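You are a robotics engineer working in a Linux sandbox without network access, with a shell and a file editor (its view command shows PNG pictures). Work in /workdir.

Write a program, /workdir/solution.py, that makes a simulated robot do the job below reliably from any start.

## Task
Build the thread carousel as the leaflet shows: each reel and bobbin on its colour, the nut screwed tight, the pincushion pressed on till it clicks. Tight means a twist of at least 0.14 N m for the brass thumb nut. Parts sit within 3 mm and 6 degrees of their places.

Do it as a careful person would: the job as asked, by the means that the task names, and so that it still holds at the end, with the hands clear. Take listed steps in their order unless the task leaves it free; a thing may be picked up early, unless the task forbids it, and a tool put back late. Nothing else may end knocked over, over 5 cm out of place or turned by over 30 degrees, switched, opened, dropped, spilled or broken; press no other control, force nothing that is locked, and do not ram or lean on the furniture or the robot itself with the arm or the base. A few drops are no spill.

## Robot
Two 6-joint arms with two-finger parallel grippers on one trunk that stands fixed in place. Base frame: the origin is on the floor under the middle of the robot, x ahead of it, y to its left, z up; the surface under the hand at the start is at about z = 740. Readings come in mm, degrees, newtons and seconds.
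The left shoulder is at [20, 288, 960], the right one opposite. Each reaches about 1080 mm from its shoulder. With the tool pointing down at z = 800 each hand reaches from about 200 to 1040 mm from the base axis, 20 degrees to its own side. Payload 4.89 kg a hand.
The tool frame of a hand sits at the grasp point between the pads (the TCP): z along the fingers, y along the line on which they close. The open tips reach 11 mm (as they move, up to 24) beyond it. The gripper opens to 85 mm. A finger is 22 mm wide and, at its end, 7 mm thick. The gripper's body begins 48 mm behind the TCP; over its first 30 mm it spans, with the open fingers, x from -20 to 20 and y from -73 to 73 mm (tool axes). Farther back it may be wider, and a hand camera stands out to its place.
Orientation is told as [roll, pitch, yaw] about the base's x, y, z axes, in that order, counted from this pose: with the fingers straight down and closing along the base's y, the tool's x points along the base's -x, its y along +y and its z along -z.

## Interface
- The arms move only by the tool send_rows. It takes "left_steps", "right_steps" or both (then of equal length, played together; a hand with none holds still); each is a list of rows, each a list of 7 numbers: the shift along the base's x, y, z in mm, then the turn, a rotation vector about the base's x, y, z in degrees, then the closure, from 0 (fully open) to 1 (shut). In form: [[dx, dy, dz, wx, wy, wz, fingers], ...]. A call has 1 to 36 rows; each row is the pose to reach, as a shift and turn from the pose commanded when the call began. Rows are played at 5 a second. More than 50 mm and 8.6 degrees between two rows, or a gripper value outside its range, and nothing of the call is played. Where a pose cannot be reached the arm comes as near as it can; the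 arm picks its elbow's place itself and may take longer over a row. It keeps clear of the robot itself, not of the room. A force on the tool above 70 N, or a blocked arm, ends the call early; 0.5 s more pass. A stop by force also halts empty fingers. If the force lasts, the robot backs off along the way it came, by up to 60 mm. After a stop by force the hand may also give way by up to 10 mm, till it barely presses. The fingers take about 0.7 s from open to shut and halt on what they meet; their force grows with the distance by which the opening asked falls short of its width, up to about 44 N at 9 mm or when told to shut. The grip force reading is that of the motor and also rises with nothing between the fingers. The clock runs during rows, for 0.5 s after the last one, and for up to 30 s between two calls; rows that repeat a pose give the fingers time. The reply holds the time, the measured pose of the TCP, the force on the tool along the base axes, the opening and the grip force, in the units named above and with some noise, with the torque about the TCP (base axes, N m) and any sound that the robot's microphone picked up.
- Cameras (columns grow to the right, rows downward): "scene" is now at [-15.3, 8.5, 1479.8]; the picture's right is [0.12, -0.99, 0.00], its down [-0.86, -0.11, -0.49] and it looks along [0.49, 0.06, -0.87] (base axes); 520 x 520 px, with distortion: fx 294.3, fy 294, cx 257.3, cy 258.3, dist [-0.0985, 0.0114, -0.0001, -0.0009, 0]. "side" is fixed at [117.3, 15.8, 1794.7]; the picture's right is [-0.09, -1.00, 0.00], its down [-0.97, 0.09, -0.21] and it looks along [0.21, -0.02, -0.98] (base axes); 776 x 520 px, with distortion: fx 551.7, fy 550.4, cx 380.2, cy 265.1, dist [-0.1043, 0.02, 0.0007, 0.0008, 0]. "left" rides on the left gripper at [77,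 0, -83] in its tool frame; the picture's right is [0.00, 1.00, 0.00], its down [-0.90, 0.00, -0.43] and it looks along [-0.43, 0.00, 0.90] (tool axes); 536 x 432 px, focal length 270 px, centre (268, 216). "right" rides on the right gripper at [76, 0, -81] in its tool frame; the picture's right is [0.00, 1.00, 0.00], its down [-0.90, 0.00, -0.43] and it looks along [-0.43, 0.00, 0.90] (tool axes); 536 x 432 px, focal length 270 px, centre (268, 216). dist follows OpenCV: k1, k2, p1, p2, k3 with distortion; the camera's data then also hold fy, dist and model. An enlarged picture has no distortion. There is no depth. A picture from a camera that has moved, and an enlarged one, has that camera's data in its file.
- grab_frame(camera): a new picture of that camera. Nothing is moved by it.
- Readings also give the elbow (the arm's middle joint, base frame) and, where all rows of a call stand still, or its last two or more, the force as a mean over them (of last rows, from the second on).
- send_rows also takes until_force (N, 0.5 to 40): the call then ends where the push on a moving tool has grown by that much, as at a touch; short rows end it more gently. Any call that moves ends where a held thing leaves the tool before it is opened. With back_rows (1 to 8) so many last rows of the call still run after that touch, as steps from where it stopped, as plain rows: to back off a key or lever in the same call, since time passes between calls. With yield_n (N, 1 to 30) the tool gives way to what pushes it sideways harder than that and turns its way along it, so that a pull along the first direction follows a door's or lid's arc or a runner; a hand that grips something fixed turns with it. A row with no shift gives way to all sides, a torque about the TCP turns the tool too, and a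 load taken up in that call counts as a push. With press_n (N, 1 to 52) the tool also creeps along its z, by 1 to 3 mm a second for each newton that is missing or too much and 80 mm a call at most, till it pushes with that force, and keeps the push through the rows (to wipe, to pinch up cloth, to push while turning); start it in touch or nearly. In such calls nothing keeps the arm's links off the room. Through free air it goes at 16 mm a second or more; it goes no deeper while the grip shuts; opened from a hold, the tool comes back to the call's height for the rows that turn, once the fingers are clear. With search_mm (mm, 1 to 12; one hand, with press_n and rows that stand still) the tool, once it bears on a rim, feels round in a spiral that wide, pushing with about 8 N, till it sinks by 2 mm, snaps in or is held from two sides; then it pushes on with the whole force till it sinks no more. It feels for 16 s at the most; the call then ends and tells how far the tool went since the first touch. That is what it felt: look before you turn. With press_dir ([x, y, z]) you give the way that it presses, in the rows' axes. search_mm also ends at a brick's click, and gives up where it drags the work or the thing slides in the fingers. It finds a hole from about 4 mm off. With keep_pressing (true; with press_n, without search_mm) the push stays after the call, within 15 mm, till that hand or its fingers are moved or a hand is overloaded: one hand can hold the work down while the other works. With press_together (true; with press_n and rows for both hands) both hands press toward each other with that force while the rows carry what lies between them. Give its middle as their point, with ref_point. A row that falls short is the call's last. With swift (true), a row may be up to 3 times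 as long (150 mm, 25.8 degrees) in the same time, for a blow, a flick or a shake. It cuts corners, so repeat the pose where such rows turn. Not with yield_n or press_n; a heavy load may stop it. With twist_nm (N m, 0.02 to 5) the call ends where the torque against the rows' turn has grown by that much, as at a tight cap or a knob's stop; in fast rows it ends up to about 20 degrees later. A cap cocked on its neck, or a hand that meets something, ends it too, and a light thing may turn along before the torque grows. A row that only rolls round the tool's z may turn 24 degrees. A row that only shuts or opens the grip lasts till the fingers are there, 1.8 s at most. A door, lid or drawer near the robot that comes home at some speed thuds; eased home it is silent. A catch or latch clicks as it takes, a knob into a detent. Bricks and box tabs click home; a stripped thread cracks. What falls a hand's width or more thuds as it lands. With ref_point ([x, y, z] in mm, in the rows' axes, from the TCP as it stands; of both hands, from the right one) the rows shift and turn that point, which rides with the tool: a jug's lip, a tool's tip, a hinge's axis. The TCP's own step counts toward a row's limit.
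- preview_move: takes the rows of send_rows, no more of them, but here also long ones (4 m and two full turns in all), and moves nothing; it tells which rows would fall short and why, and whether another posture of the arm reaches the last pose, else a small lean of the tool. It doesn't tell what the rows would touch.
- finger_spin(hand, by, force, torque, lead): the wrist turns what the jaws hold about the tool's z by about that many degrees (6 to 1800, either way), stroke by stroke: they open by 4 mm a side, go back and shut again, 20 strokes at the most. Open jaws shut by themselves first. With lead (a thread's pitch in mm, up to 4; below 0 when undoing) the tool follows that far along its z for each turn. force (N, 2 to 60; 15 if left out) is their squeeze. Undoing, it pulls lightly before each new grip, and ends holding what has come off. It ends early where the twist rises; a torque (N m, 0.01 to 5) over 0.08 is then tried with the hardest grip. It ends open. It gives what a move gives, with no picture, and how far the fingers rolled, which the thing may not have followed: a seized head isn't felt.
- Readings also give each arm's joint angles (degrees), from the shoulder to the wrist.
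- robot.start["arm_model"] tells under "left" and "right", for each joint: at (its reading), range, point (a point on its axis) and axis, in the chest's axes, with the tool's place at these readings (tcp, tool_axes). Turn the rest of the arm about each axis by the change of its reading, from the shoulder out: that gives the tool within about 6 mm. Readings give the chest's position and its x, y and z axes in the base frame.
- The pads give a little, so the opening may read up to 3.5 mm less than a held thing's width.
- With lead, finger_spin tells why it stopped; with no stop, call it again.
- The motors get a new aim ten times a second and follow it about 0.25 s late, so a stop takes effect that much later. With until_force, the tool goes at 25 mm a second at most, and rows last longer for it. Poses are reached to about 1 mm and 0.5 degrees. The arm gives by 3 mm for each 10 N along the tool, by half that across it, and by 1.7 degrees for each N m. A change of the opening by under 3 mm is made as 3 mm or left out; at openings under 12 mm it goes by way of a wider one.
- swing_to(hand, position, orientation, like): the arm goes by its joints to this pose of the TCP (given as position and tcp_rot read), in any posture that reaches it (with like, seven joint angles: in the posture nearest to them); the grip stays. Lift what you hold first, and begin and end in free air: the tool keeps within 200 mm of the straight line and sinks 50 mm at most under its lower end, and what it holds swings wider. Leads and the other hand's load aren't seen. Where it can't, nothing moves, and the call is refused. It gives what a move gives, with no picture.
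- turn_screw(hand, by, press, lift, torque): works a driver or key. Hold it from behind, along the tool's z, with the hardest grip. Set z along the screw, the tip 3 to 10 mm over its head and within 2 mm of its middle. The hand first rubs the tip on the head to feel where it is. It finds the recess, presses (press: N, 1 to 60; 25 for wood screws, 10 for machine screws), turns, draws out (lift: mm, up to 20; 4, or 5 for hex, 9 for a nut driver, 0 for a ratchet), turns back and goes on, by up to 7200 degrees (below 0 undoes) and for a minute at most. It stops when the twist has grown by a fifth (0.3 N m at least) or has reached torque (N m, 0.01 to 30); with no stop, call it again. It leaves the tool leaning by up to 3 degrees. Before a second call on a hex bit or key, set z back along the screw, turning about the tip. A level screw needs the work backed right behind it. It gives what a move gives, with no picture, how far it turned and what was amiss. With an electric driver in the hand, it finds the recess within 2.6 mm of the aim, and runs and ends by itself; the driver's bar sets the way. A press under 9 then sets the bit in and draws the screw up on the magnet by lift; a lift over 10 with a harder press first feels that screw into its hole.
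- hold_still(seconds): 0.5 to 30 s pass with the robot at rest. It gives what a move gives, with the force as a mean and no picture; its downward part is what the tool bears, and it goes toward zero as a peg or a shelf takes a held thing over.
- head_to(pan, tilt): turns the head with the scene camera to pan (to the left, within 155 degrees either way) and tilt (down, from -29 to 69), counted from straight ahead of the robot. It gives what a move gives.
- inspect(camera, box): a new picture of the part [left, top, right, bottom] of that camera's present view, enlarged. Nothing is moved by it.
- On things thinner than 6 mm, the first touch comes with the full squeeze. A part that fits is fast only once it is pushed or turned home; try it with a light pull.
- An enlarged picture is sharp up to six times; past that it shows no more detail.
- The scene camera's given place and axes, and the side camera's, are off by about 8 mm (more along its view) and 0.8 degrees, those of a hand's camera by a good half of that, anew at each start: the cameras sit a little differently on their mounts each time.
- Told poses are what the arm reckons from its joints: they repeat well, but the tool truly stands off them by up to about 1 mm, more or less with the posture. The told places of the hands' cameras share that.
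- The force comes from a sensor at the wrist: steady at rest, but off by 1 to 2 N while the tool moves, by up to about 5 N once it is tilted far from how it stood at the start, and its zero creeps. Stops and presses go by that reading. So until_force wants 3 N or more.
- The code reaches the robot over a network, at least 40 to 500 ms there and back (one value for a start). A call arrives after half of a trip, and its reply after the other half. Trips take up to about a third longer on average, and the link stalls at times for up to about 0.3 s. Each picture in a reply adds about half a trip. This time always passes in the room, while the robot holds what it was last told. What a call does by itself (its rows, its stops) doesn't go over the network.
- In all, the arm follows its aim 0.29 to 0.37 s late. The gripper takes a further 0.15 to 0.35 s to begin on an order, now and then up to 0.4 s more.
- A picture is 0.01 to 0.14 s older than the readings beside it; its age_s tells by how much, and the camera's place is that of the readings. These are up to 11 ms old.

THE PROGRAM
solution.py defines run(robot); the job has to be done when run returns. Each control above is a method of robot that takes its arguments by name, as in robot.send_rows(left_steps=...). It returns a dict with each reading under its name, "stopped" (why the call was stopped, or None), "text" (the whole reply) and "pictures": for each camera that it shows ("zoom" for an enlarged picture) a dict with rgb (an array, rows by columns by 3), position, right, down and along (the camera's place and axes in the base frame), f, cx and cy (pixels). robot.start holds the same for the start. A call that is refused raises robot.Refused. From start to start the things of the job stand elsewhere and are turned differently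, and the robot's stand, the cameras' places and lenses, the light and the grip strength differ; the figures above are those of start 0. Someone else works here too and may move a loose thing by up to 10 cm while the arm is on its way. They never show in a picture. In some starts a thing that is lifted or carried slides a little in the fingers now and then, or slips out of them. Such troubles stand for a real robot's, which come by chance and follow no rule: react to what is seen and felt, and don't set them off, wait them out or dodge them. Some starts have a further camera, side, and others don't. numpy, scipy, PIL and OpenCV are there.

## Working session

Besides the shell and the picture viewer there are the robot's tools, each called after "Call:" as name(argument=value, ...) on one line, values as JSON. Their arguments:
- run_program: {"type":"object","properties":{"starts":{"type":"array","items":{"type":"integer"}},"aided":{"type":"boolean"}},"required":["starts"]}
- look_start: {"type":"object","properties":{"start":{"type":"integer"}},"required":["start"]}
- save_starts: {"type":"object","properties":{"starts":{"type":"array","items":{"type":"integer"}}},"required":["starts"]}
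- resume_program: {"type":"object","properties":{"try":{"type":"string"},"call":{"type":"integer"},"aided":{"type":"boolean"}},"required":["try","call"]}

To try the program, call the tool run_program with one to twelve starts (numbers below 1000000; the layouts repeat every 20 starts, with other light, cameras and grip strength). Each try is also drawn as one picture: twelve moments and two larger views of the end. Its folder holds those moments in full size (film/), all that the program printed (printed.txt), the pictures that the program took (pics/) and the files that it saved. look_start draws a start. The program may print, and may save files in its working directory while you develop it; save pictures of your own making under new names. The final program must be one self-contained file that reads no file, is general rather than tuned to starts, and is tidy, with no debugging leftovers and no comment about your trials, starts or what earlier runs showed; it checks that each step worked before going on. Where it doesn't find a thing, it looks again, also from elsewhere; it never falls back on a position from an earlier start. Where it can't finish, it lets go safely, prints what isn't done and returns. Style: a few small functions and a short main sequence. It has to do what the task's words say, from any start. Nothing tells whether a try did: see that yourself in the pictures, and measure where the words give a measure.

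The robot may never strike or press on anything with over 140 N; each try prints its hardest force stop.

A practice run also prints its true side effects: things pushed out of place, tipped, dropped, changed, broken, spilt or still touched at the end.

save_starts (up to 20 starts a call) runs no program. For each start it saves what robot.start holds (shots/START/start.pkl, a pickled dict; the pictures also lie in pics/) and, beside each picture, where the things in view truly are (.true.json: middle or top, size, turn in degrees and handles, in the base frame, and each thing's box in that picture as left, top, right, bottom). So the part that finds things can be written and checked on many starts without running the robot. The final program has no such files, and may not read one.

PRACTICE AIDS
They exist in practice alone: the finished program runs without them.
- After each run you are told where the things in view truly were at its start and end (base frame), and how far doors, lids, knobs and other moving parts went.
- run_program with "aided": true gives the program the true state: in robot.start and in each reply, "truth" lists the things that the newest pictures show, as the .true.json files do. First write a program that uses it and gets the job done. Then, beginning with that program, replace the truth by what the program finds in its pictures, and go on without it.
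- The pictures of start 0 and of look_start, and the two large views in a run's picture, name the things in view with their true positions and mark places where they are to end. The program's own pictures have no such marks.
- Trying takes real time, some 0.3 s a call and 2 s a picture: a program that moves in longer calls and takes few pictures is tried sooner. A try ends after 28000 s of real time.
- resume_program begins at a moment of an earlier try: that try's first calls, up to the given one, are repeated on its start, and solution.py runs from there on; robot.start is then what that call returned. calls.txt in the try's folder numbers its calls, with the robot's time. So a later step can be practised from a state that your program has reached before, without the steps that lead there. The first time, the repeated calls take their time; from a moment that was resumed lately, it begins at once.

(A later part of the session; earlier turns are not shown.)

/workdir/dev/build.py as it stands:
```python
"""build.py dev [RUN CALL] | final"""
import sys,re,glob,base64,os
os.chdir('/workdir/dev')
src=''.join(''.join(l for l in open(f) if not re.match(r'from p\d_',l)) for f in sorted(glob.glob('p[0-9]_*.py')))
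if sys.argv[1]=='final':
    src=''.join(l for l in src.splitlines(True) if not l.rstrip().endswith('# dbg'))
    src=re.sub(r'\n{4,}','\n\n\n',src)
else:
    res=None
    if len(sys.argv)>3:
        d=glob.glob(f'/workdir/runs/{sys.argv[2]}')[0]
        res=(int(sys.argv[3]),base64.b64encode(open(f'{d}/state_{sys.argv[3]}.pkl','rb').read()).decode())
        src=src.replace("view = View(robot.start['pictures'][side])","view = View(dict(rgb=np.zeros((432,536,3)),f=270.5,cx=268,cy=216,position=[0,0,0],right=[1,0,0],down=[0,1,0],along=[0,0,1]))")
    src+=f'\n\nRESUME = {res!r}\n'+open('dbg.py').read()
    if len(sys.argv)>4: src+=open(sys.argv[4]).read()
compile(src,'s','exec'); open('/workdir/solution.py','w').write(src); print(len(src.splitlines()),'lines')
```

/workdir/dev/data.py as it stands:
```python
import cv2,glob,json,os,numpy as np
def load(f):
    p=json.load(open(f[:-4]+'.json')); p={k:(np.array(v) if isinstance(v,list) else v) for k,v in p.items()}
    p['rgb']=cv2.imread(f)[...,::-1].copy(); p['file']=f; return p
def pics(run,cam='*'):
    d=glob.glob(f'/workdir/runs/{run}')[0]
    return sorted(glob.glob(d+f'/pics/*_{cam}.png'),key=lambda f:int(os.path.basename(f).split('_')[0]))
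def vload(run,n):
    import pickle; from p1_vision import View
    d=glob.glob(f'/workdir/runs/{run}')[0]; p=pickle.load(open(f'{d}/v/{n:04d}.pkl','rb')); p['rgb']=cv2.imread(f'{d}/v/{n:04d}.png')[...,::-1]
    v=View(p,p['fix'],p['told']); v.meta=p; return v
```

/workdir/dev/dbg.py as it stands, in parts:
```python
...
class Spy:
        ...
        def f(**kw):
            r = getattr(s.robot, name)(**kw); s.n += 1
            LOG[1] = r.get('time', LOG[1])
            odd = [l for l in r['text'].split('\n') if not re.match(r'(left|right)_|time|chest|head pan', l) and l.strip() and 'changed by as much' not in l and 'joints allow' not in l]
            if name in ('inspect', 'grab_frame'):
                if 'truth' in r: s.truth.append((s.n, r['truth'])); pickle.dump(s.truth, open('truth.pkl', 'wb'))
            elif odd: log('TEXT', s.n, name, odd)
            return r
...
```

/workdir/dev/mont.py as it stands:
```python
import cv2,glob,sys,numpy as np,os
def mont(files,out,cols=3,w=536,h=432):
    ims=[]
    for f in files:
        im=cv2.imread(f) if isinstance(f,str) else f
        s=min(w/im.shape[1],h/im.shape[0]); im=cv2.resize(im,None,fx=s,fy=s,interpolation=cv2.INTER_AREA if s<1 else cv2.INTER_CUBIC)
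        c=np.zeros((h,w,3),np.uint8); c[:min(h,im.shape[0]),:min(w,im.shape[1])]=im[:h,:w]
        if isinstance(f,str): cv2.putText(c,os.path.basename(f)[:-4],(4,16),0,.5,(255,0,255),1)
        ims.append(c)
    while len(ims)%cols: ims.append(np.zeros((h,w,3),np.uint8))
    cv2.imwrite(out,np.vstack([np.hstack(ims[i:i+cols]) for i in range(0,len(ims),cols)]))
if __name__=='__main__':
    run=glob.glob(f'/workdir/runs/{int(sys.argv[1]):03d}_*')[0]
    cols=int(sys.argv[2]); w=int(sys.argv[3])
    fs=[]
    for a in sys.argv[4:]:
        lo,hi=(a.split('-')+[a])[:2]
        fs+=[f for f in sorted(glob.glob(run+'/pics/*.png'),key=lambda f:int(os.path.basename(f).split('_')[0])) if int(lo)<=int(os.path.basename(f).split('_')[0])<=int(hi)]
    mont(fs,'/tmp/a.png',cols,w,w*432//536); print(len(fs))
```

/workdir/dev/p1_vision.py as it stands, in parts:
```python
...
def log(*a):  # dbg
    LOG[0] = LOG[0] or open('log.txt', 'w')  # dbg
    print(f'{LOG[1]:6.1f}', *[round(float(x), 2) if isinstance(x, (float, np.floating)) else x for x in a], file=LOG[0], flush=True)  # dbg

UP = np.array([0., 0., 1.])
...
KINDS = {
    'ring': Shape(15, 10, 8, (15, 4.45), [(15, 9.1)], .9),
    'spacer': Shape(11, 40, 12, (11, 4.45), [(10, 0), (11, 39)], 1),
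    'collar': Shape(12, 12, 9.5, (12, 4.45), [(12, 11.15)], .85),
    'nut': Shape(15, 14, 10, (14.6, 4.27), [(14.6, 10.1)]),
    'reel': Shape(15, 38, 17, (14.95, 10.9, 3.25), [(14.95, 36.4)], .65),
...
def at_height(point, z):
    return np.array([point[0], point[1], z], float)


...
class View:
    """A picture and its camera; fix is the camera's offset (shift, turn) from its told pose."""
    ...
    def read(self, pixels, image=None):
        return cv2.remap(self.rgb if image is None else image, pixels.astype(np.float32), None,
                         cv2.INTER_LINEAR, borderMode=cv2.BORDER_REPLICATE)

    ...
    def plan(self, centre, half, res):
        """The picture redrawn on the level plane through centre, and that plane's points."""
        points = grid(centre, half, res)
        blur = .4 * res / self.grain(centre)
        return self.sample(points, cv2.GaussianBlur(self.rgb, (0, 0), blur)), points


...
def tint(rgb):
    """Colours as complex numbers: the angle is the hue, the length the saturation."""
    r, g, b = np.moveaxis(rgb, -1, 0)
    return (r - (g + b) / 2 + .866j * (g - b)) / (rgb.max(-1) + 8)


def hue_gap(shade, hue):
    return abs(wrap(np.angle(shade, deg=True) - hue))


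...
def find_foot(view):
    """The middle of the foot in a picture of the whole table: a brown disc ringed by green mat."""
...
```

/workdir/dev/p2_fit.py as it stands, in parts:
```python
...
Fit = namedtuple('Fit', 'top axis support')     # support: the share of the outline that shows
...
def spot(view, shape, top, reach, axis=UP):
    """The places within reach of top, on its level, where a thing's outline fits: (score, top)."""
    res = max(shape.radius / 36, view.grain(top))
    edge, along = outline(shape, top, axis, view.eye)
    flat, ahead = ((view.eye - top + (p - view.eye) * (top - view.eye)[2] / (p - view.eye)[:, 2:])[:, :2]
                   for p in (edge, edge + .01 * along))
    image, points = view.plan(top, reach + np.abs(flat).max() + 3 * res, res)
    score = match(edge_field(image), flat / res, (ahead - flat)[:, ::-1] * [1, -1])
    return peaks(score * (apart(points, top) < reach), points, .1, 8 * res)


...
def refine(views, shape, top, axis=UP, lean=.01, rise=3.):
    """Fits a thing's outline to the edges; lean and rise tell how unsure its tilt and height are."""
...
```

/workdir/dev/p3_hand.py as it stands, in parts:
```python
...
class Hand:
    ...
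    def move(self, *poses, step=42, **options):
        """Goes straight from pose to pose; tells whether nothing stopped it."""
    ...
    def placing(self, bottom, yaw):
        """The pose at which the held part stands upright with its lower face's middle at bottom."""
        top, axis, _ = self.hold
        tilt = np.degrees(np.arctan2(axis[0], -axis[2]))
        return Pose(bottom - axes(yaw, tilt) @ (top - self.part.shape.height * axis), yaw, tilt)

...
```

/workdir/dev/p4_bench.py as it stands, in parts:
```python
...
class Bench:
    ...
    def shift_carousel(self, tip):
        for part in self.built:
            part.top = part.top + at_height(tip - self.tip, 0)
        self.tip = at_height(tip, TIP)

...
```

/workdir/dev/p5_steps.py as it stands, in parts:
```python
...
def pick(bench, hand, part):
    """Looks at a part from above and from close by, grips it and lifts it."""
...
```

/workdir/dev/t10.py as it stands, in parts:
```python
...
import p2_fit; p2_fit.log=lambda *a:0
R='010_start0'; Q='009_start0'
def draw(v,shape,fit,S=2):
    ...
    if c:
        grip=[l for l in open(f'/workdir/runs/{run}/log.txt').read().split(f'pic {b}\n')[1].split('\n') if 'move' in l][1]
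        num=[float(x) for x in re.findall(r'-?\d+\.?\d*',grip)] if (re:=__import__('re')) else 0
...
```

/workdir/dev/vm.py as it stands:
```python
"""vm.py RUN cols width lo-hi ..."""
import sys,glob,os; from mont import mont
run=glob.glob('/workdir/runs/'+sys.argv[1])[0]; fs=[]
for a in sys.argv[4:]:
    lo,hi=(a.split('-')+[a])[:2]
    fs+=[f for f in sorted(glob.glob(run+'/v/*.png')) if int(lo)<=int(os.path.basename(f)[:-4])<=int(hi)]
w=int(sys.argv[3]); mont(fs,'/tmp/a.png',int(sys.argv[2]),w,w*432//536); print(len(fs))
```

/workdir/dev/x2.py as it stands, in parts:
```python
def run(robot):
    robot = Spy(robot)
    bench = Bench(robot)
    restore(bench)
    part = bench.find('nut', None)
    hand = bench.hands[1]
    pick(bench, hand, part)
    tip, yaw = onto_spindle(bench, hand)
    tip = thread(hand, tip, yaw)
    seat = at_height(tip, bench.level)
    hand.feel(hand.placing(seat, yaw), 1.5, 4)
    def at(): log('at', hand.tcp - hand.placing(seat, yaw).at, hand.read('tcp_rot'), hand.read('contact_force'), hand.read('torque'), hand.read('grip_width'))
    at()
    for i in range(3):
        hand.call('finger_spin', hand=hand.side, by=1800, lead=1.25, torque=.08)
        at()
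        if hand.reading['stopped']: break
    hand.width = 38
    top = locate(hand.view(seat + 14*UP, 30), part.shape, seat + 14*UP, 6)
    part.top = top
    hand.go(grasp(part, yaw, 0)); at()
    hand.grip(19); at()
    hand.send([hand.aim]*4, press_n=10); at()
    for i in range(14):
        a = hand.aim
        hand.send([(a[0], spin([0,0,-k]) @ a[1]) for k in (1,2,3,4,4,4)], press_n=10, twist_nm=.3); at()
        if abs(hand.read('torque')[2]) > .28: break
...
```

View /tmp/a.png

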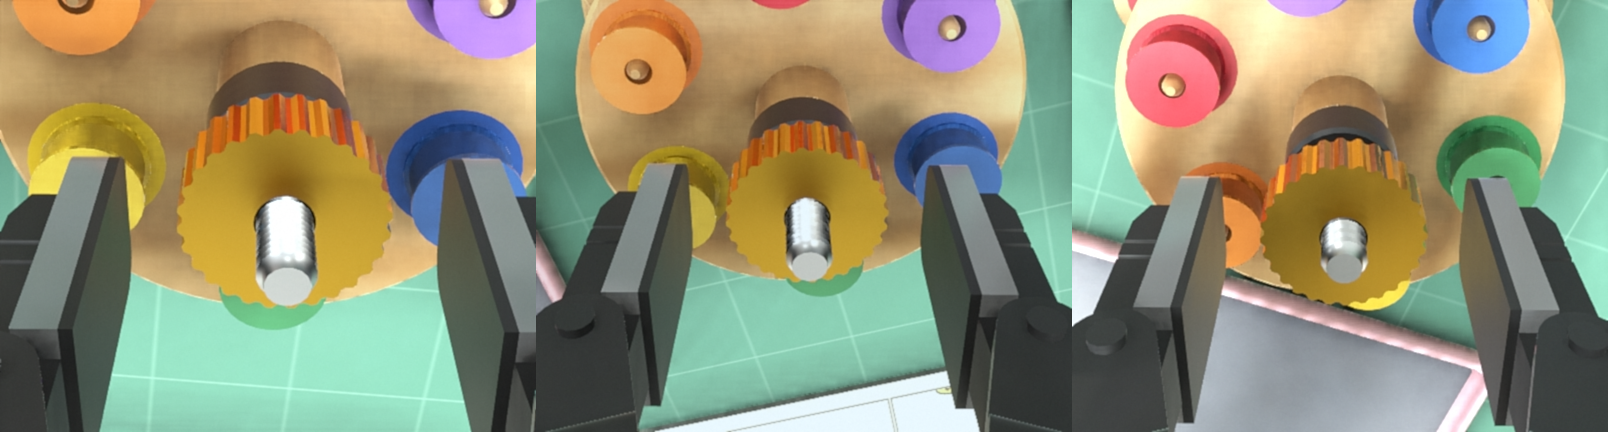

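```bash
cd /workdir/dev && cat > t12.py <<'EOF'
from data import *; from p3_hand import *; import p2_fit, re, inspect
src=inspect.getsource(p2_fit.spot)
def mk(d):
    g=dict(p2_fit.__dict__); exec(src.replace('/ 36',f'/ {d}'),g); return g['spot']
S={d:mk(d) for d in (36,24,16)}
rows={}
for run in ('009_start0','010_start0','011_start0','013_start0'):
    txt=open(f'/workdir/runs/{run}/log.txt').read()
    for m in re.finditer(r'pic (\d+)\n.*?hold (.*?) \d',txt):
        v=vload(run,int(m[1])); me=v.meta; sh=KINDS[m[2]]
        top=me['tcp']+me['tool']@me['hold'][0]; ax=me['tool']@me['hold'][1]
        rows.setdefault('hold '+m[2],[]).append([[s for s,_ in (S[d](v,sh,top,16,ax)+[(0,0)]*2)[:2]] for d in S])
    for m in re.finditer(r'pic (\d+)\n.*?spot ([\d.]+) .*\n.*fit \[(.*?)\]',txt):
        v=vload(run,int(m[1])); r=float(m[2]); top=np.array(m[3].split(),float)
        best=max(((k,[[s for s,_ in (S[d](v,sh,top,12)+[(0,0)]*2)[:2]] for d in S]) for k,sh in KINDS.items() if abs(sh.radius-r)<.7),key=lambda x:x[1][0][0])
        rows.setdefault(best[0],[]).append(best[1])
for k,r in rows.items():
    r=np.array(r); print(f'{k:24}',len(r),'min',r[:,:,0].min(0),'mean',r[:,:,0].mean(0),'second',r[:,:,1].max(0))
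EOF
python3 t12.py
cp ../runs/011_start0/state_461.pkl ../runs/014_start0/state_495.pkl
python3 - <<'EOF'
s=open('/workdir/dev/x2.py').read()
a=s.index("    pick(bench, hand, part)\n    tip, yaw"); b=s.index("    hand.width = 38")
s=s[:a]+'''    hand.reading = robot.start; hand.aim = hand.tcp, hand.tool; bench.loose.remove(part)
    tip = np.array([395.7, 101.9, 913]); bench.shift_carousel(tip); seat = at_height(tip, bench.level); yaw = 0
    hand.part = part; hand.hold = Fit(np.array([0, 0, 13.3]), np.array([0, 0, -1.]), 1)
    def at(): log('at', hand.tcp - hand.placing(seat, yaw).at, hand.read('tcp_rot'), hand.read('contact_force'), hand.read('torque'), hand.read('grip_width'))
'''+s[b:]
s=s.replace("seat + 14*UP, 6)","seat + 15*UP, 6, .25)")
open('/workdir/dev/x3.py','w').write(s)
EOF
python3 build.py dev '014_start0' 495 x3.py
```

```text
hold ring                4 min [0.58 0.56 0.49] mean [0.64 0.65 0.62] second [0.23 0.25 0.24]
hold large turntable     2 min [0.53 0.51 0.46] mean [0.56 0.54 0.51] second [0.15 0.18 0.19]
hold reel                12 min [0.6  0.6  0.56] mean [0.65 0.65 0.61] second [0.16 0.19 0.17]
hold spacer              7 min [0.38 0.47 0.52] mean [0.58 0.6  0.58] second [0.18 0.2  0.18]
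ring                     6 min [0.51 0.52 0.51] mean [0.72 0.73 0.71] second [0.22 0.26 0.24]
large turntable          2 min [0.66 0.65 0.62] mean [0.7  0.69 0.68] second [0.24 0.24 0.26]
reel                     18 min [0.71 0.73 0.67] mean [0.77 0.78 0.75] second [0.23 0.25 0.26]
large patch              12 min [0.59 0.57 0.53] mean [0.75 0.73 0.71] second [0.18 0.24 0.29]
spacer                   7 min [0.52 0.48 0.45] mean [0.65 0.63 0.61] second [0.27 0.27 0.26]
hold bobbin              13 min [0.61 0.54 0.5 ] mean [0.66 0.65 0.6 ] second [0.28 0.3  0.3 ]
hold nut                 5 min [0.38 0.4  0.36] mean [0.4  0.42 0.39] second [0.15 0.17 0.19]
hold pincushion          1 min [0.35 0.35 0.32] mean [0.35 0.35 0.32] second [0.25 0.24 0.  ]
hold small turntable     3 min [0.51 0.49 0.47] mean [0.55 0.56 0.55] second [0.18 0.18 0.22]
bobbin                   20 min [0.68 0.64 0.55] mean [0.78 0.78 0.75] second [0.22 0.24 0.26]
nut                      4 min [0.61 0.71 0.77] mean [0.63 0.73 0.78] second [0.16 0.19 0.22]
pincushion               2 min [0.51 0.54 0.58] mean [0.66 0.69 0.7 ] second [0.44 0.43 0.  ]
collar                   4 min [0.5  0.44 0.39] mean [0.67 0.66 0.61] second [0.33 0.19 0.2 ]
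small turntable          5 min [0.41 0.42 0.41] mean [0.64 0.64 0.65] second [0.25 0.25 0.25]
hold collar              2 min [0.71 0.67 0.63] mean [0.72 0.68 0.65] second [0.19 0.2  0.21]
small patch              12 min [0.55 0.54 0.48] mean [0.84 0.82 0.8 ] second [0.25 0.28 0.31]
1145 lines
```

Call:
resume_program(try="014_start0", call=495)

```text
start 0: the program crashed; ended at 1076 s after 53 calls; force stops 1, the hardest at 70 N; side effects: carousel cushion is still touched; picture: runs/015_start0/film.png
truly, at the start (base frame, mm): carousel foot middle [396.0, 100.0, 826.0], turned -10.0 degrees; white bearing ring middle [264.0, 225.0, 750.0], turned 79.0 degrees; large turntable middle [451.0, 377.0, 763.0], turned -90.0 degrees; long brown spacer middle [432.0, 215.0, 765.0], turned 116.0 degrees; white bearing ring middle [384.0, 232.0, 750.0], turned -40.0 degrees; small turntable middle [295.0, 377.0, 758.0], turned -90.0 degrees; black collar middle [573.0, 280.0, 746.0], turned -118.0 degrees; red cotton reel middle [570.0, -150.0, 759.0], turned 39.0 degrees; red plastic bobbin middle [312.0, -165.0, 751.0], turned -10.0 degrees; orange cotton reel middle [409.0, -99.0, 764.0], turned -2.0 degrees; orange plastic bobbin middle [306.0, -345.0, 746.0], turned 6.0 degrees; yellow cotton reel middle [486.0, -219.0, 764.0], turned -90.0 degrees; yellow plastic bobbin middle [256.0, -80.0, 751.0], turned -11.0 degrees; green cotton reel middle [422.0, -153.0, 764.0], turned -90.0 degrees; green plastic bobbin middle [249.0, -257.0, 751.0], turned 56.0 degrees; blue cotton reel middle [486.0, -153.0, 764.0], turned -90.0 degrees
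truly, at the end (base frame, mm): carousel foot middle [396.0, 103.0, 826.0], turned -7.0 degrees; large turntable middle [396.0, 103.0, 786.0], turned -87.0 degrees; small turntable middle [396.0, 104.0, 859.0], turned -86.0 degrees; black collar middle [396.0, 103.0, 878.0], turned -115.0 degrees; red cotton reel middle [344.0, 101.0, 795.0], turned 82.0 degrees; red plastic bobbin middle [356.0, 101.0, 860.0], turned 5.0 degrees; orange cotton reel middle [372.0, 58.0, 795.0], turned -19.0 degrees; orange plastic bobbin middle [379.0, 69.0, 860.0], turned -40.0 degrees; yellow cotton reel middle [423.0, 59.0, 795.0], turned -47.0 degrees; yellow plastic bobbin middle [417.0, 71.0, 860.0], turned -17.0 degrees; green plastic bobbin middle [434.0, 106.0, 860.0], turned 99.0 degrees; blue cotton reel middle [420.0, 149.0, 795.0], turned -28.0 degrees; blue plastic bobbin middle [413.0, 139.0, 860.0], turned 174.0 degrees; purple cotton reel middle [367.0, 147.0, 795.0], turned -133.0 degrees; purple plastic bobbin middle [373.0, 137.0, 860.0], turned -156.0 degrees; brass thumb nut middle [396.0, 103.0, 892.0], turned -78.0 degrees
Traceback (most recent call last):
  File "solution.py", line 1140, in run
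    hand.check_hold()
    ~~~~~~~~~~~~~~~^^
  File "solution.py", line 641, in check_hold
    raise Trouble(f'the {self.part.kind} sits askew between the fingers')
<run_path>.Trouble: the pincushion sits askew between the fingers
```

```bash
cd /workdir/dev; grep -v " move \|choose\|spot\| pic " ../runs/015_start0/log.txt | cut -c1-250 | tail -62
```

```text
   0.0    fit [396.03 101.91 899.53] [0.33 0.01 0.53] 0.49
 989.0 at [0.  0.  1.5] [-0.1 -0.3  0. ] [ 1.  -0.3  0. ] [ 0.05  0.11 -0.02] 38.1
 990.6 at [0.  0.  1.6] [-0.1 -0.3  0. ] [0.6 0.3 0.3] [ 0.04  0.05 -0.02] 29.6
 992.3 at [0.  0.1 1.6] [-0.1 -0.3  0. ] [-0.9 -1.7  9.1] [-0.02  0.11 -0.02] 29.6
 995.1 at [0.1 0.1 1.5] [-0.1 -0.3 -3.6] [-0.1 -1.6 11.5] [-0.11  0.26  0.23] 29.6
 997.2 at [0.2 0.1 1.5] [-0.2 -0.2 -7.4] [-1.2 -1.9 10.8] [-0.1   0.09  0.22] 29.6
 999.3 at [0.3 0.1 1.2] [ -0.2  -0.4 -11.6] [-1.4 -1.1 11. ] [-0.18  0.06  0.22] 29.6
1001.4 at [0.4 0.  0.7] [  0.1   0.  -15.5] [-1.5 -1.   8.3] [-0.14  0.    0.23] 29.2
1003.8 at [ 0.6 -0.2  0.2] [  0.1  -0.2 -19.3] [-0.7 -1.7 11.4] [-0.14  0.16  0.27] 29.2
1005.9 at [ 0.8 -0.3 -0.3] [  0.1  -0.1 -23.7] [ 0.9 -1.6 10.2] [-0.04  0.01  0.18] 29.6
1007.9 at [ 0.9 -0.4 -1.2] [  0.    0.1 -27.7] [-0.9 -2.  10.1] [-0.07  0.09  0.15] 29.6
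1010.0 at [ 0.8 -0.4 -1.6] [  0.3   0.  -32. ] [-1.8 -2.5 10.8] [-0.01  0.09  0.11] 29.2
1012.1 at [ 0.9 -0.2 -2.4] [  0.2  -0.1 -35.5] [-1.1 -1.8 11.6] [-0.13  0.17  0.14] 29.2
1014.5 at [ 1.  -0.2 -2.9] [  0.2   0.1 -39.7] [-1.2 -3.2 11.4] [0.03 0.18 0.16] 29.6
1016.5 at [ 0.9 -0.6 -3.7] [  0.2   0.1 -43.7] [-1.6 -2.   9.4] [-0.06  0.08  0.13] 29.2
1018.6 at [ 0.8 -0.4 -4.2] [  0.2   0.1 -47.7] [-0.7 -2.3  8.8] [0.01 0.2  0.21] 29.2
1020.7 at [ 0.7 -0.3 -4.8] [  0.3   0.1 -51.4] [-1.2 -2.3  8.9] [-0.04  0.14  0.27] 29.2
1022.8 at [ 1.  -0.1 -5.2] [  0.1   0.  -55.4] [-1.3 -2.4 11. ] [-0.04  0.14  0.22] 29.2
1024.4 at [ 1.  -0.1 -5.2] [  0.1   0.  -55.5] [-1.4 -1.9 11.3] [-0.1   0.12  0.18] 29.2
1026.3 at [ 1.  -0.2 -5.2] [  0.1   0.  -55.4] [ 0.6  0.1 -0.3] [-0.01  0.06 -0.02] 38.1
1027.8    fit [396.03 101.94 899.24] [0.33 0.04 0.24] 0.44
1027.8 SAVE 517
1030.3 TEXT 518 send_rows ['stops so far: 1, the hardest at 70 N', 'stopped in row 6 (left hand): the force on the tool passed its limit at 70 N (the readings are from after the stop); the commanded pose is now the measured one']
1033.9 TEXT 519 send_rows ['stops so far: 1, the hardest at 70 N']
1033.9    fit [ 389.99 -267.86  773.85] [-0.04 -0.02  0.02] 0.99
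1037.0 TEXT 521 send_rows ['stops so far: 1, the hardest at 70 N']
1037.0    fit [ 390.09 -267.89  772.  ] [ 0.1  -0.03 -1.84] 0.75
1039.5 TEXT 523 send_rows ['stops so far: 1, the hardest at 70 N']
1042.4 TEXT 524 send_rows ['stops so far: 1, the hardest at 70 N']
1044.3 TEXT 525 send_rows ['stops so far: 1, the hardest at 70 N']
1045.9 TEXT 526 send_rows ['stops so far: 1, the hardest at 70 N']
1048.0 TEXT 527 send_rows ['stops so far: 1, the hardest at 70 N']
1048.0    hold pincushion 0.54 [-0.13  0.14  5.14] moved [0.1  0.52 1.15] [2.42 0.75 0.06] [-0.57  2.47] 0.69
1051.8 TEXT 529 send_rows ['stops so far: 1, the hardest at 70 N']
1051.8    tip [(0.71, array([-0.01,  0.34,  0.  ])), (0.54, array([-0.7 ,  0.45,  0.  ]))]
1053.9 TEXT 531 send_rows ['stops so far: 1, the hardest at 70 N']
1053.9    tip [(0.73, array([0.57, 0.53, 0.  ])), (0.32, array([0.89, 1.78, 0.  ]))]
1053.9    tip fit [396.16 102.12 912.21] [ 0.46  0.22 -0.79] 0.87
1055.9 TEXT 533 send_rows ['stops so far: 1, the hardest at 70 N']
1057.2 TEXT 534 send_rows ['stops so far: 1, the hardest at 70 N']
1057.2    hold pincushion 0.61 [0.14 0.06 5.13] moved [ 0.27 -0.08 -0.01] [ 0.61 -0.21  0.03] [0.07 0.77] 0.7
1059.4 TEXT 536 send_rows ['stops so far: 1, the hardest at 70 N']
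1061.7 TEXT 537 send_rows ['stops so far: 1, the hardest at 70 N']
1061.7 at [ 0.16 -0.25 12.09] [ -0.1   3.1 -60.3] [-0.1 -0.1 -0.8] [ 0.04 -0.03 -0.02] 44.0
1064.2 TEXT 538 send_rows ['stops so far: 1, the hardest at 70 N']
1064.2 at [0.16 0.75 4.29] [  0.    3.  -60.3] [ 0.8 -1.   7.5] [0.03 0.16 0.  ] 44.0
1067.0 TEXT 540 send_rows ['stops so far: 1, the hardest at 70 N']
1067.0 at [0.26 0.85 4.19] [  0.    3.1 -60.3] [-0.6 -1.9 13.6] [-0.01  0.16  0.  ] 44.0
1069.8 TEXT 542 send_rows ['heard: snap', 'stops so far: 1, the hardest at 70 N']
1069.8 at [-0.24  0.55  3.29] [  0.1   3.2 -60.4] [-1.8 -4.1 21.3] [ 0.08  0.2  -0.03] 44.0
1072.6 TEXT 544 send_rows ['stops so far: 1, the hardest at 70 N']
1072.6 at [-0.24  0.85  0.69] [  0.2   3.3 -60.2] [-2.9 -5.1 23.9] [0.12 0.15 0.05] 44.0
1075.5 TEXT 546 send_rows ['stops so far: 1, the hardest at 70 N']
1075.5 at [ -0.54   1.55 -14.01] [  0.2   3.2 -60.2] [-3.7 -3.2 17.2] [-0.03 -0.02  0.06] 44.4
1075.5    hold pincushion 0.36 [ 4.04 -4.81  5.79] moved [ 3.9  -4.87  0.66] [3.09 1.37 0.28] [-0.02  3.48] 0.33
1075.5    hold pincushion 0.44 [-5.48 -2.26  6.22] moved [-5.63 -2.32  1.09] [-29.3    0.77   6.26] [ 15.39 -24.58] 0.43
```

```bash
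cd /workdir/dev && grep "move left" ../runs/015_start0/log.txt | cut -c1-200; python3 vm.py 015_start0 4 480 522-550
```

```text
1030.3   move left [ 430.  540. 1060.] 0 0 err [ 12.8 162.1  30.3] [ 0.3 -0.3 -3.5] F [ 0.  -0.7  0.6] w 32.5 STOP
11
```

View /tmp/a.png

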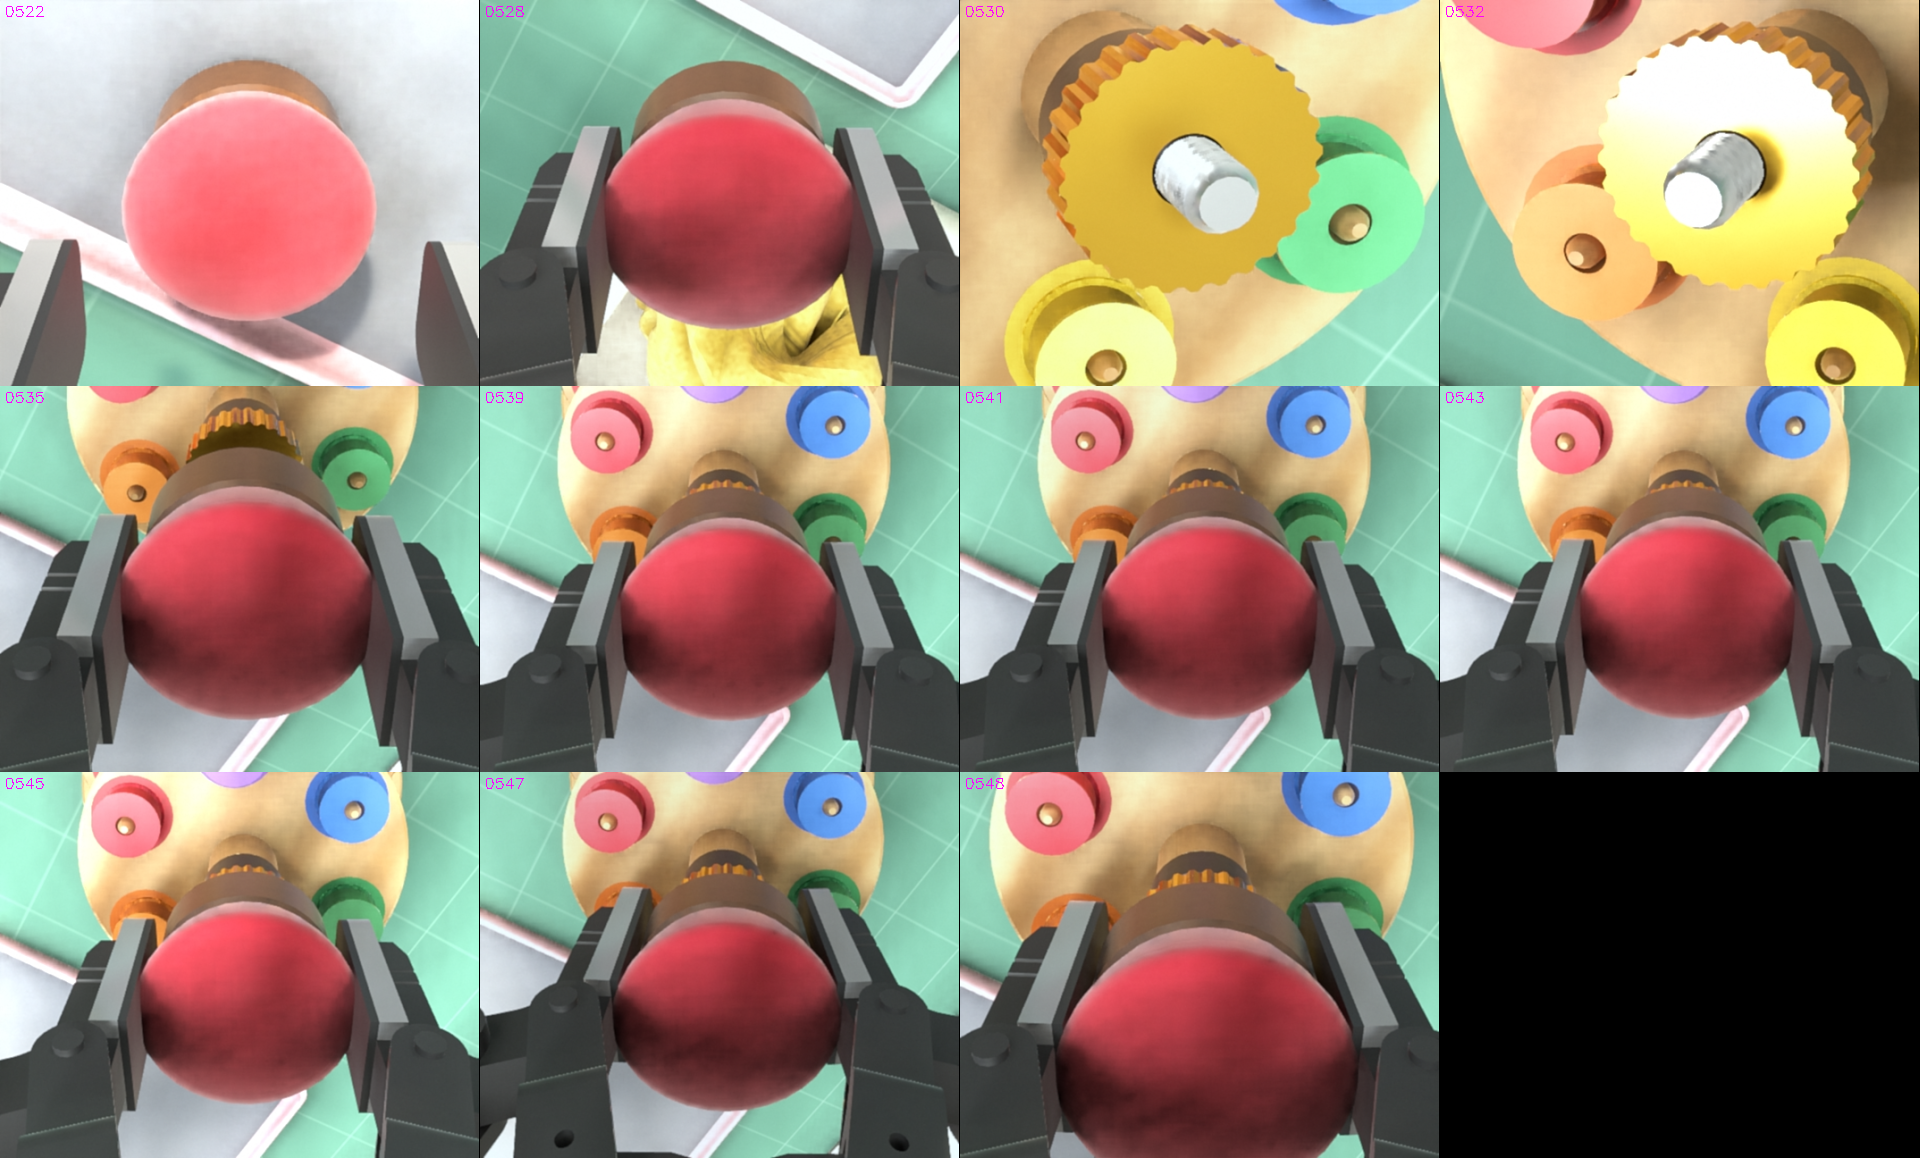

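```bash
cd /workdir/dev && sed -i 's|shape.radius / 36|shape.radius / 26|' p2_fit.py && cat > t13.py <<'EOF'
from data import *; from p3_hand import *; import p2_fit, re, sys
def holds(kind):
    for run in ('009_start0','010_start0','011_start0','012_start0','013_start0','014_start0','015_start0'):
        txt=open(f'/workdir/runs/{run}/log.txt').read()
        for m in re.finditer(r'pic (\d+)\n.*?spot.*\n.*fit \[(.*?)\].*\n(?:.*move.*\n){4}.*pic (\d+)\n.*?hold '+kind,txt):
            yield vload(run,int(m[1])),np.array(m[2].split(),float),vload(run,int(m[3]))
def test(kind,sh):
    out=[]
    for c,top,v in holds(kind):
        me=v.meta; T=me['tool']; f=refine([c],sh,spot(c,sh,top,6)[0][1],rise=1.5)
        tool0=c.meta['tool']; t=me['tcp']+T@(me['hold'][0]+tool0.T@(f.top-top)); ax=T@me['hold'][1]
        s,p=spot(v,sh,t,10,ax)[0]; g=refine([v],sh,p,ax,lean=6)
        out.append([(f.top[2]-sh.height-740+2.5)%5-2.5,*(T.T@(g.top-t))[[0,2]],np.degrees(T.T@(g.axis-ax))[0],(T.T@(g.top-t-sh.height*(g.axis-ax)))[0],s,g.support])
    out=np.array(out); print(kind,sh[3:],len(out),'\n   [dz x z tilt bx s sup] mean',out.mean(0),'sd',out.std(0))
if __name__=='__main__':
  n=KINDS['nut']
  for R in (14.6,14.8,15,15.1): test('nut',n._replace(circles=(R,4.27),arcs=[(R,10)]))
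  b=KINDS['bobbin']
  for arcs in ([(10.25,11.6)],[(10.25,1.1),(10.25,12)],[(10.25,1.1),(10.25,11),(10.25,12)],[(10.25,12)]): test('bobbin',b._replace(arcs=arcs))
  b=KINDS['pincushion']
  for arcs in ([(20,25.5)],[(20,26)],[(20,26.5)]):
    for bu in (9,11): test('pincushion',b._replace(arcs=arcs,bulge=bu))
  test('reel',KINDS['reel'])
EOF
python3 t13.py; python3 - <<'EOF'
import sys; sys.path.insert(0,'/workdir/dev')
from mont import mont
mont([f'/workdir/shots/{i}/pics/000_scene.png' for i in range(20)],'/tmp/a.png',5,380,380)
EOF
```

```text
nut ((14.6, 4.27), [(14.6, 10)], 0, 0) 4 
   [dz x z tilt bx s sup] mean [ 1.5   0.39 -0.16  0.65  0.23  0.41  0.7 ] sd [0.2  0.17 0.09 0.19 0.21 0.02 0.01]
nut ((14.8, 4.27), [(14.8, 10)], 0, 0) 4 
   [dz x z tilt bx s sup] mean [ 1.27 -0.03  0.33  0.54 -0.16  0.38  0.69] sd [0.17 0.34 0.24 0.28 0.4  0.01 0.02]
nut ((15, 4.27), [(15, 10)], 0, 0) 4 
   [dz x z tilt bx s sup] mean [ 1.21 -0.63  1.15  0.76 -0.82  0.32  0.61] sd [0.14 0.76 0.79 0.66 0.82 0.01 0.04]
nut ((15.1, 4.27), [(15.1, 10)], 0, 0) 4 
   [dz x z tilt bx s sup] mean [ 1.3  -0.55  0.92 -0.65 -0.39  0.29  0.53] sd [0.14 0.51 0.76 1.63 0.9  0.01 0.04]
bobbin ((10.25, 2.97), [(10.25, 11.6)], 0, 0) 7 
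   [dz x z tilt bx s sup] mean [-0.14 -0.3   0.64  0.59 -0.43  0.66  0.92] sd [0.14 0.52 0.68 1.1  0.71 0.03 0.03]
bobbin ((10.25, 2.97), [(10.25, 1.1), (10.25, 12)], 0, 0) 7 
   [dz x z tilt bx s sup] mean [-0.15 -0.74  1.23  1.14 -0.97  0.61  0.89] sd [0.12 0.51 0.65 0.94 0.65 0.04 0.02]
bobbin ((10.25, 2.97), [(10.25, 1.1), (10.25, 11), (10.25, 12)], 0, 0) 7 
   [dz x z tilt bx s sup] mean [-0.11 -0.6   1.06  0.73 -0.76  0.62  0.89] sd [0.1  0.29 0.31 0.34 0.25 0.03 0.01]
bobbin ((10.25, 2.97), [(10.25, 12)], 0, 0) 7 
   [dz x z tilt bx s sup] mean [-0.04 -0.78  1.31  1.2  -1.03  0.64  0.91] sd [0.09 0.53 0.67 0.99 0.67 0.03 0.04]
pincushion ((22.5,), [(20, 25.5)], 0, 9) 1 
   [dz x z tilt bx s sup] mean [ 0.64 -0.38  0.56 -2.23  0.68  0.37  0.52] sd [0. 0. 0. 0. 0. 0. 0.]
pincushion ((22.5,), [(20, 25.5)], 0, 11) 1 
   [dz x z tilt bx s sup] mean [ 0.58 -0.42  0.39 -3.09  1.03  0.36  0.5 ] sd [0. 0. 0. 0. 0. 0. 0.]
pincushion ((22.5,), [(20, 26)], 0, 9) 1 
   [dz x z tilt bx s sup] mean [ 0.88  0.23 -0.36 -1.28  0.83  0.39  0.52] sd [0. 0. 0. 0. 0. 0. 0.]
pincushion ((22.5,), [(20, 26)], 0, 11) 1 
   [dz x z tilt bx s sup] mean [ 0.86  0.3  -0.86 -2.07  1.28  0.38  0.5 ] sd [0. 0. 0. 0. 0. 0. 0.]
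pincushion ((22.5,), [(20, 26.5)], 0, 9) 1 
   [dz x z tilt bx s sup] mean [ 0.89 -0.41  0.03 -0.83 -0.02  0.36  0.56] sd [0. 0. 0. 0. 0. 0. 0.]
pincushion ((22.5,), [(20, 26.5)], 0, 11) 1 
   [dz x z tilt bx s sup] mean [ 1.18 -0.21  0.35 -1.46  0.48  0.4   0.51] sd [0. 0. 0. 0. 0. 0. 0.]
reel ((14.95, 10.9, 3.25), [(14.95, 36.4)], 0.65, 0) 6 
   [dz x z tilt bx s sup] mean [ 0.21  0.22 -0.22 -0.49  0.55  0.66  0.96] sd [0.28 0.06 0.22 0.15 0.13 0.03 0.01]
```

View /tmp/a.png

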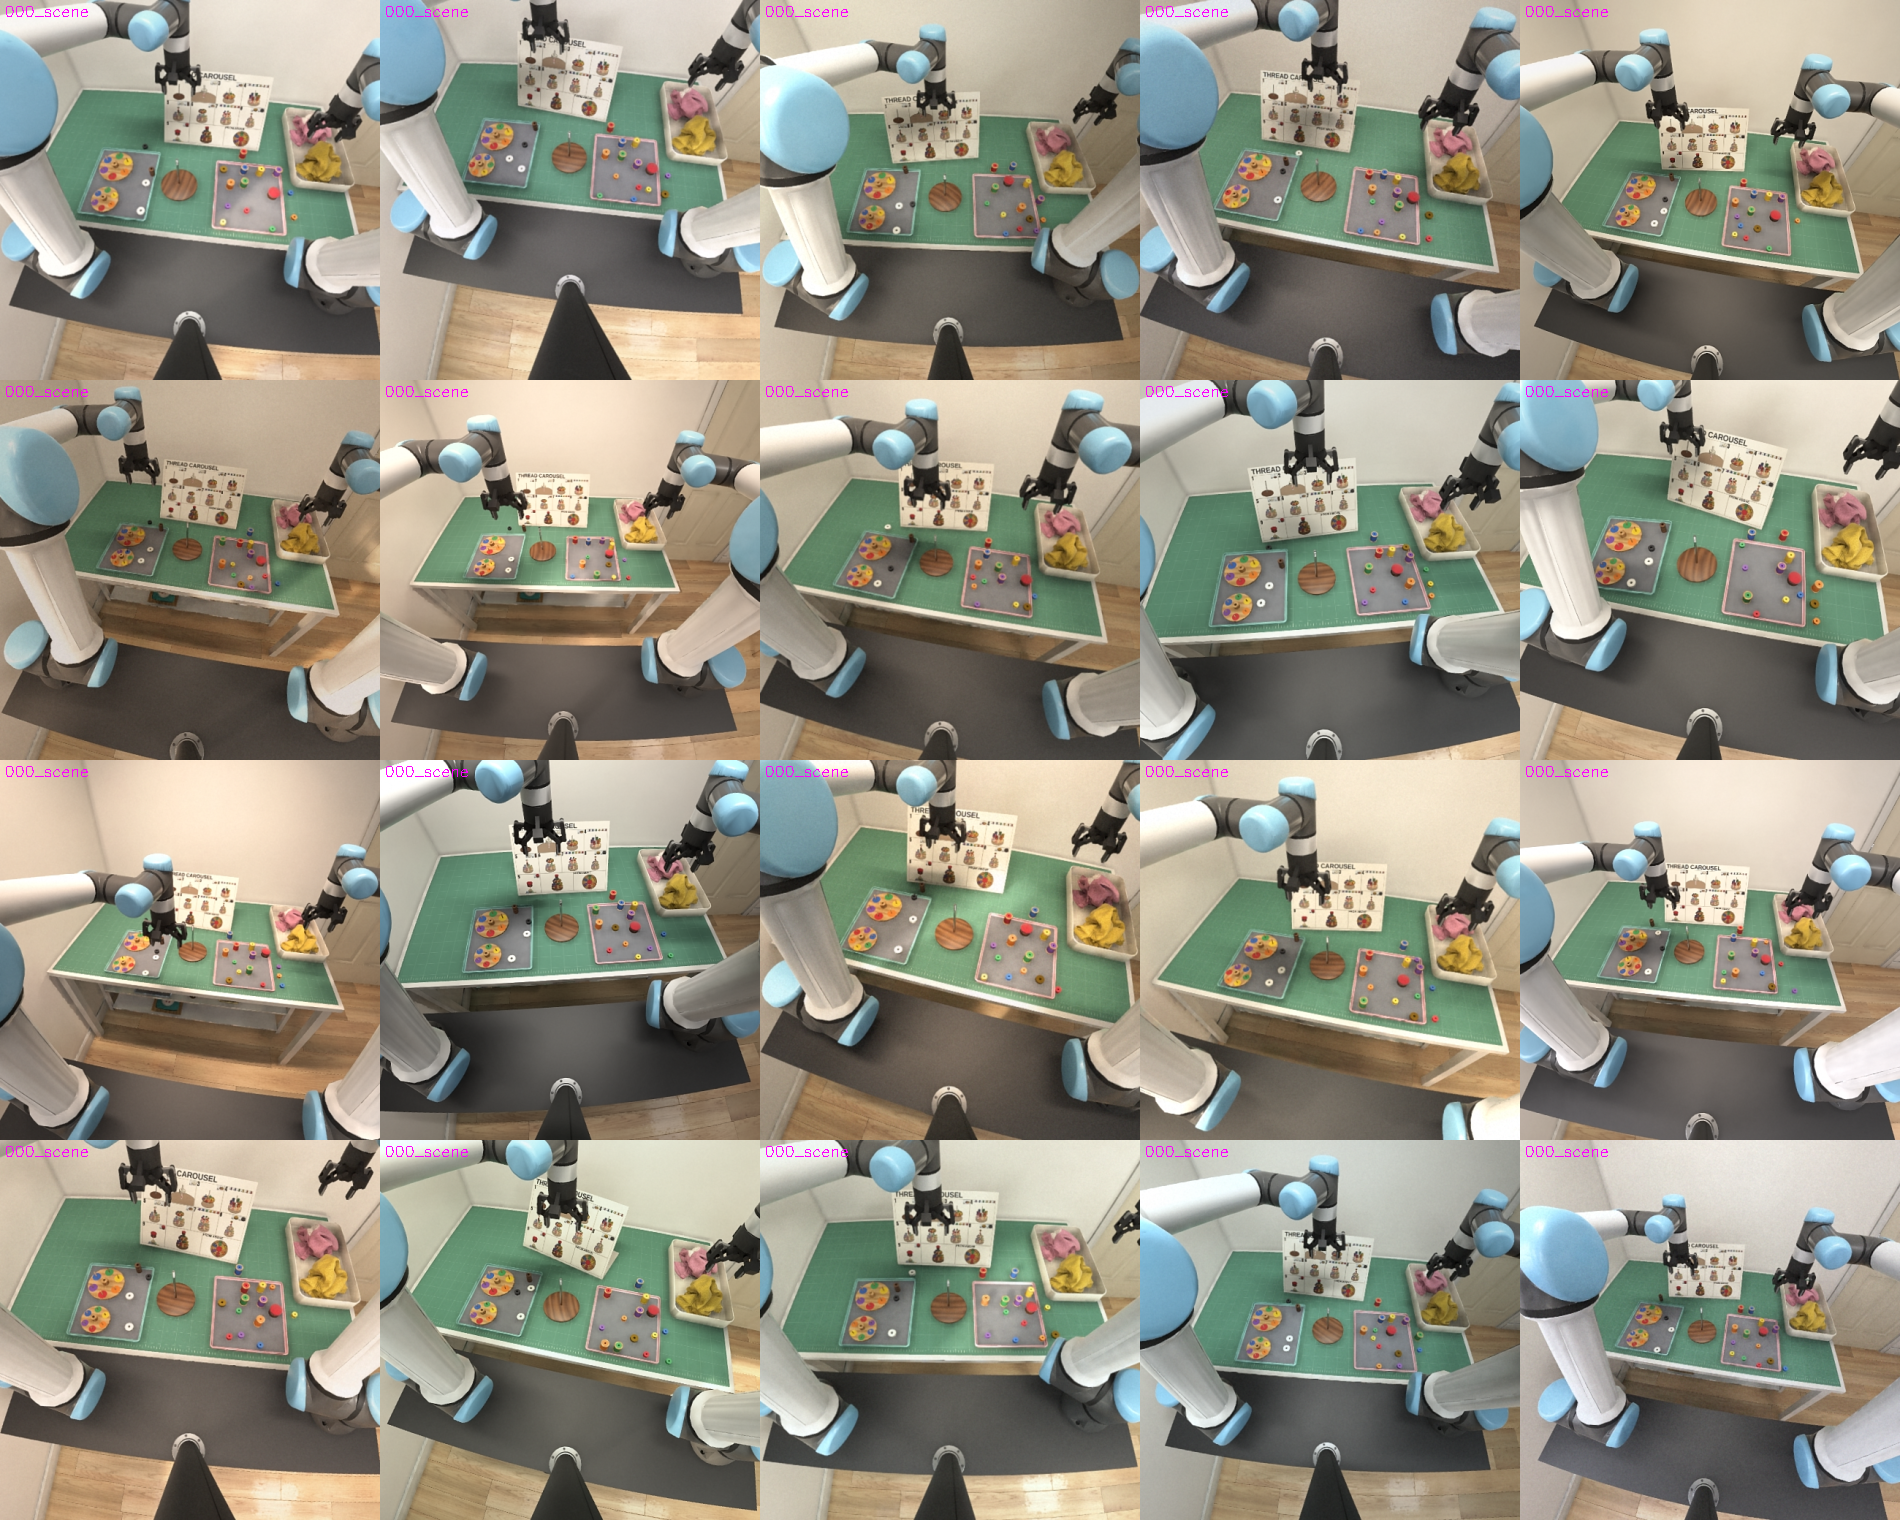

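```bash
cd /workdir/dev && python3 - <<'EOF'
import pickle,json; from p1_vision import *; from mont import mont
ims=[]
for i in range(20):
    st=pickle.load(open(f'../shots/{i}/start.pkl','rb')); cam='scene'
    v=View(st['pictures'][cam]); foot=find_foot(v)
    im,pts=v.plan(at_height(foot,740),760,4); t=tint(im); g=((hue_gap(t,150)<35)&(abs(t)>.12)).astype(np.uint8)
    g=cv2.morphologyEx(g,cv2.MORPH_OPEN,np.ones((3,3)))>0; p=pts[g]-foot
    print(i,foot[:2].round(),'x',np.percentile(p[:,0],[.2,99.8]).round(),'y',np.percentile(p[:,1],[.2,99.8]).round(), 'wall y abs',round(foot[1]+np.percentile(p[:,1],99.8)))
EOF
```

```text
0 [405.  94.] x [-188.  568.] y [-672.  632.] wall y abs 726
1 [385.  50.] x [-192.  548.] y [-624.  668.] wall y abs 718
2 [382.  28.] x [-192.  540.] y [-628.  588.] wall y abs 616
3 [454. 146.] x [-204.  564.] y [-668.  664.] wall y abs 810
4 [454. 127.] x [-208.  540.] y [-648.  652.] wall y abs 779
5 [692. 136.] x [-596.  560.] y [-712.  668.] wall y abs 804
6 [655. 154.] x [-268.  520.] y [-648.  640.] wall y abs 794
7 [530. 162.] x [-208.  544.] y [-648.  652.] wall y abs 814
8 [449.   2.] x [-192.  572.] y [-660.  656.] wall y abs 658
9 [402. 130.] x [-196.  584.] y [-660.  748.] wall y abs 878
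10 [805. 123.] x [-336.  680.] y [-660.  660.] wall y abs 783
11 [510. -16.] x [-200.  552.] y [-644.  656.] wall y abs 640
12 [450. 122.] x [-180.  548.] y [-640.  648.] wall y abs 770
13 [542. 134.] x [-204.  536.] y [-644.  664.] wall y abs 798
14 [547. 146.] x [-204.  536.] y [-644.  648.] wall y abs 794
15 [404.  98.] x [-196.  544.] y [-647.  636.] wall y abs 734
16 [448. 138.] x [-188.  580.] y [-644.  656.] wall y abs 794
17 [450.  10.] x [-196.  584.] y [-640.  684.] wall y abs 694
18 [404.  30.] x [-204.  560.] y [-644.  664.] wall y abs 694
19 [526. 138.] x [-184.  564.] y [-644.  672.] wall y abs 810
```

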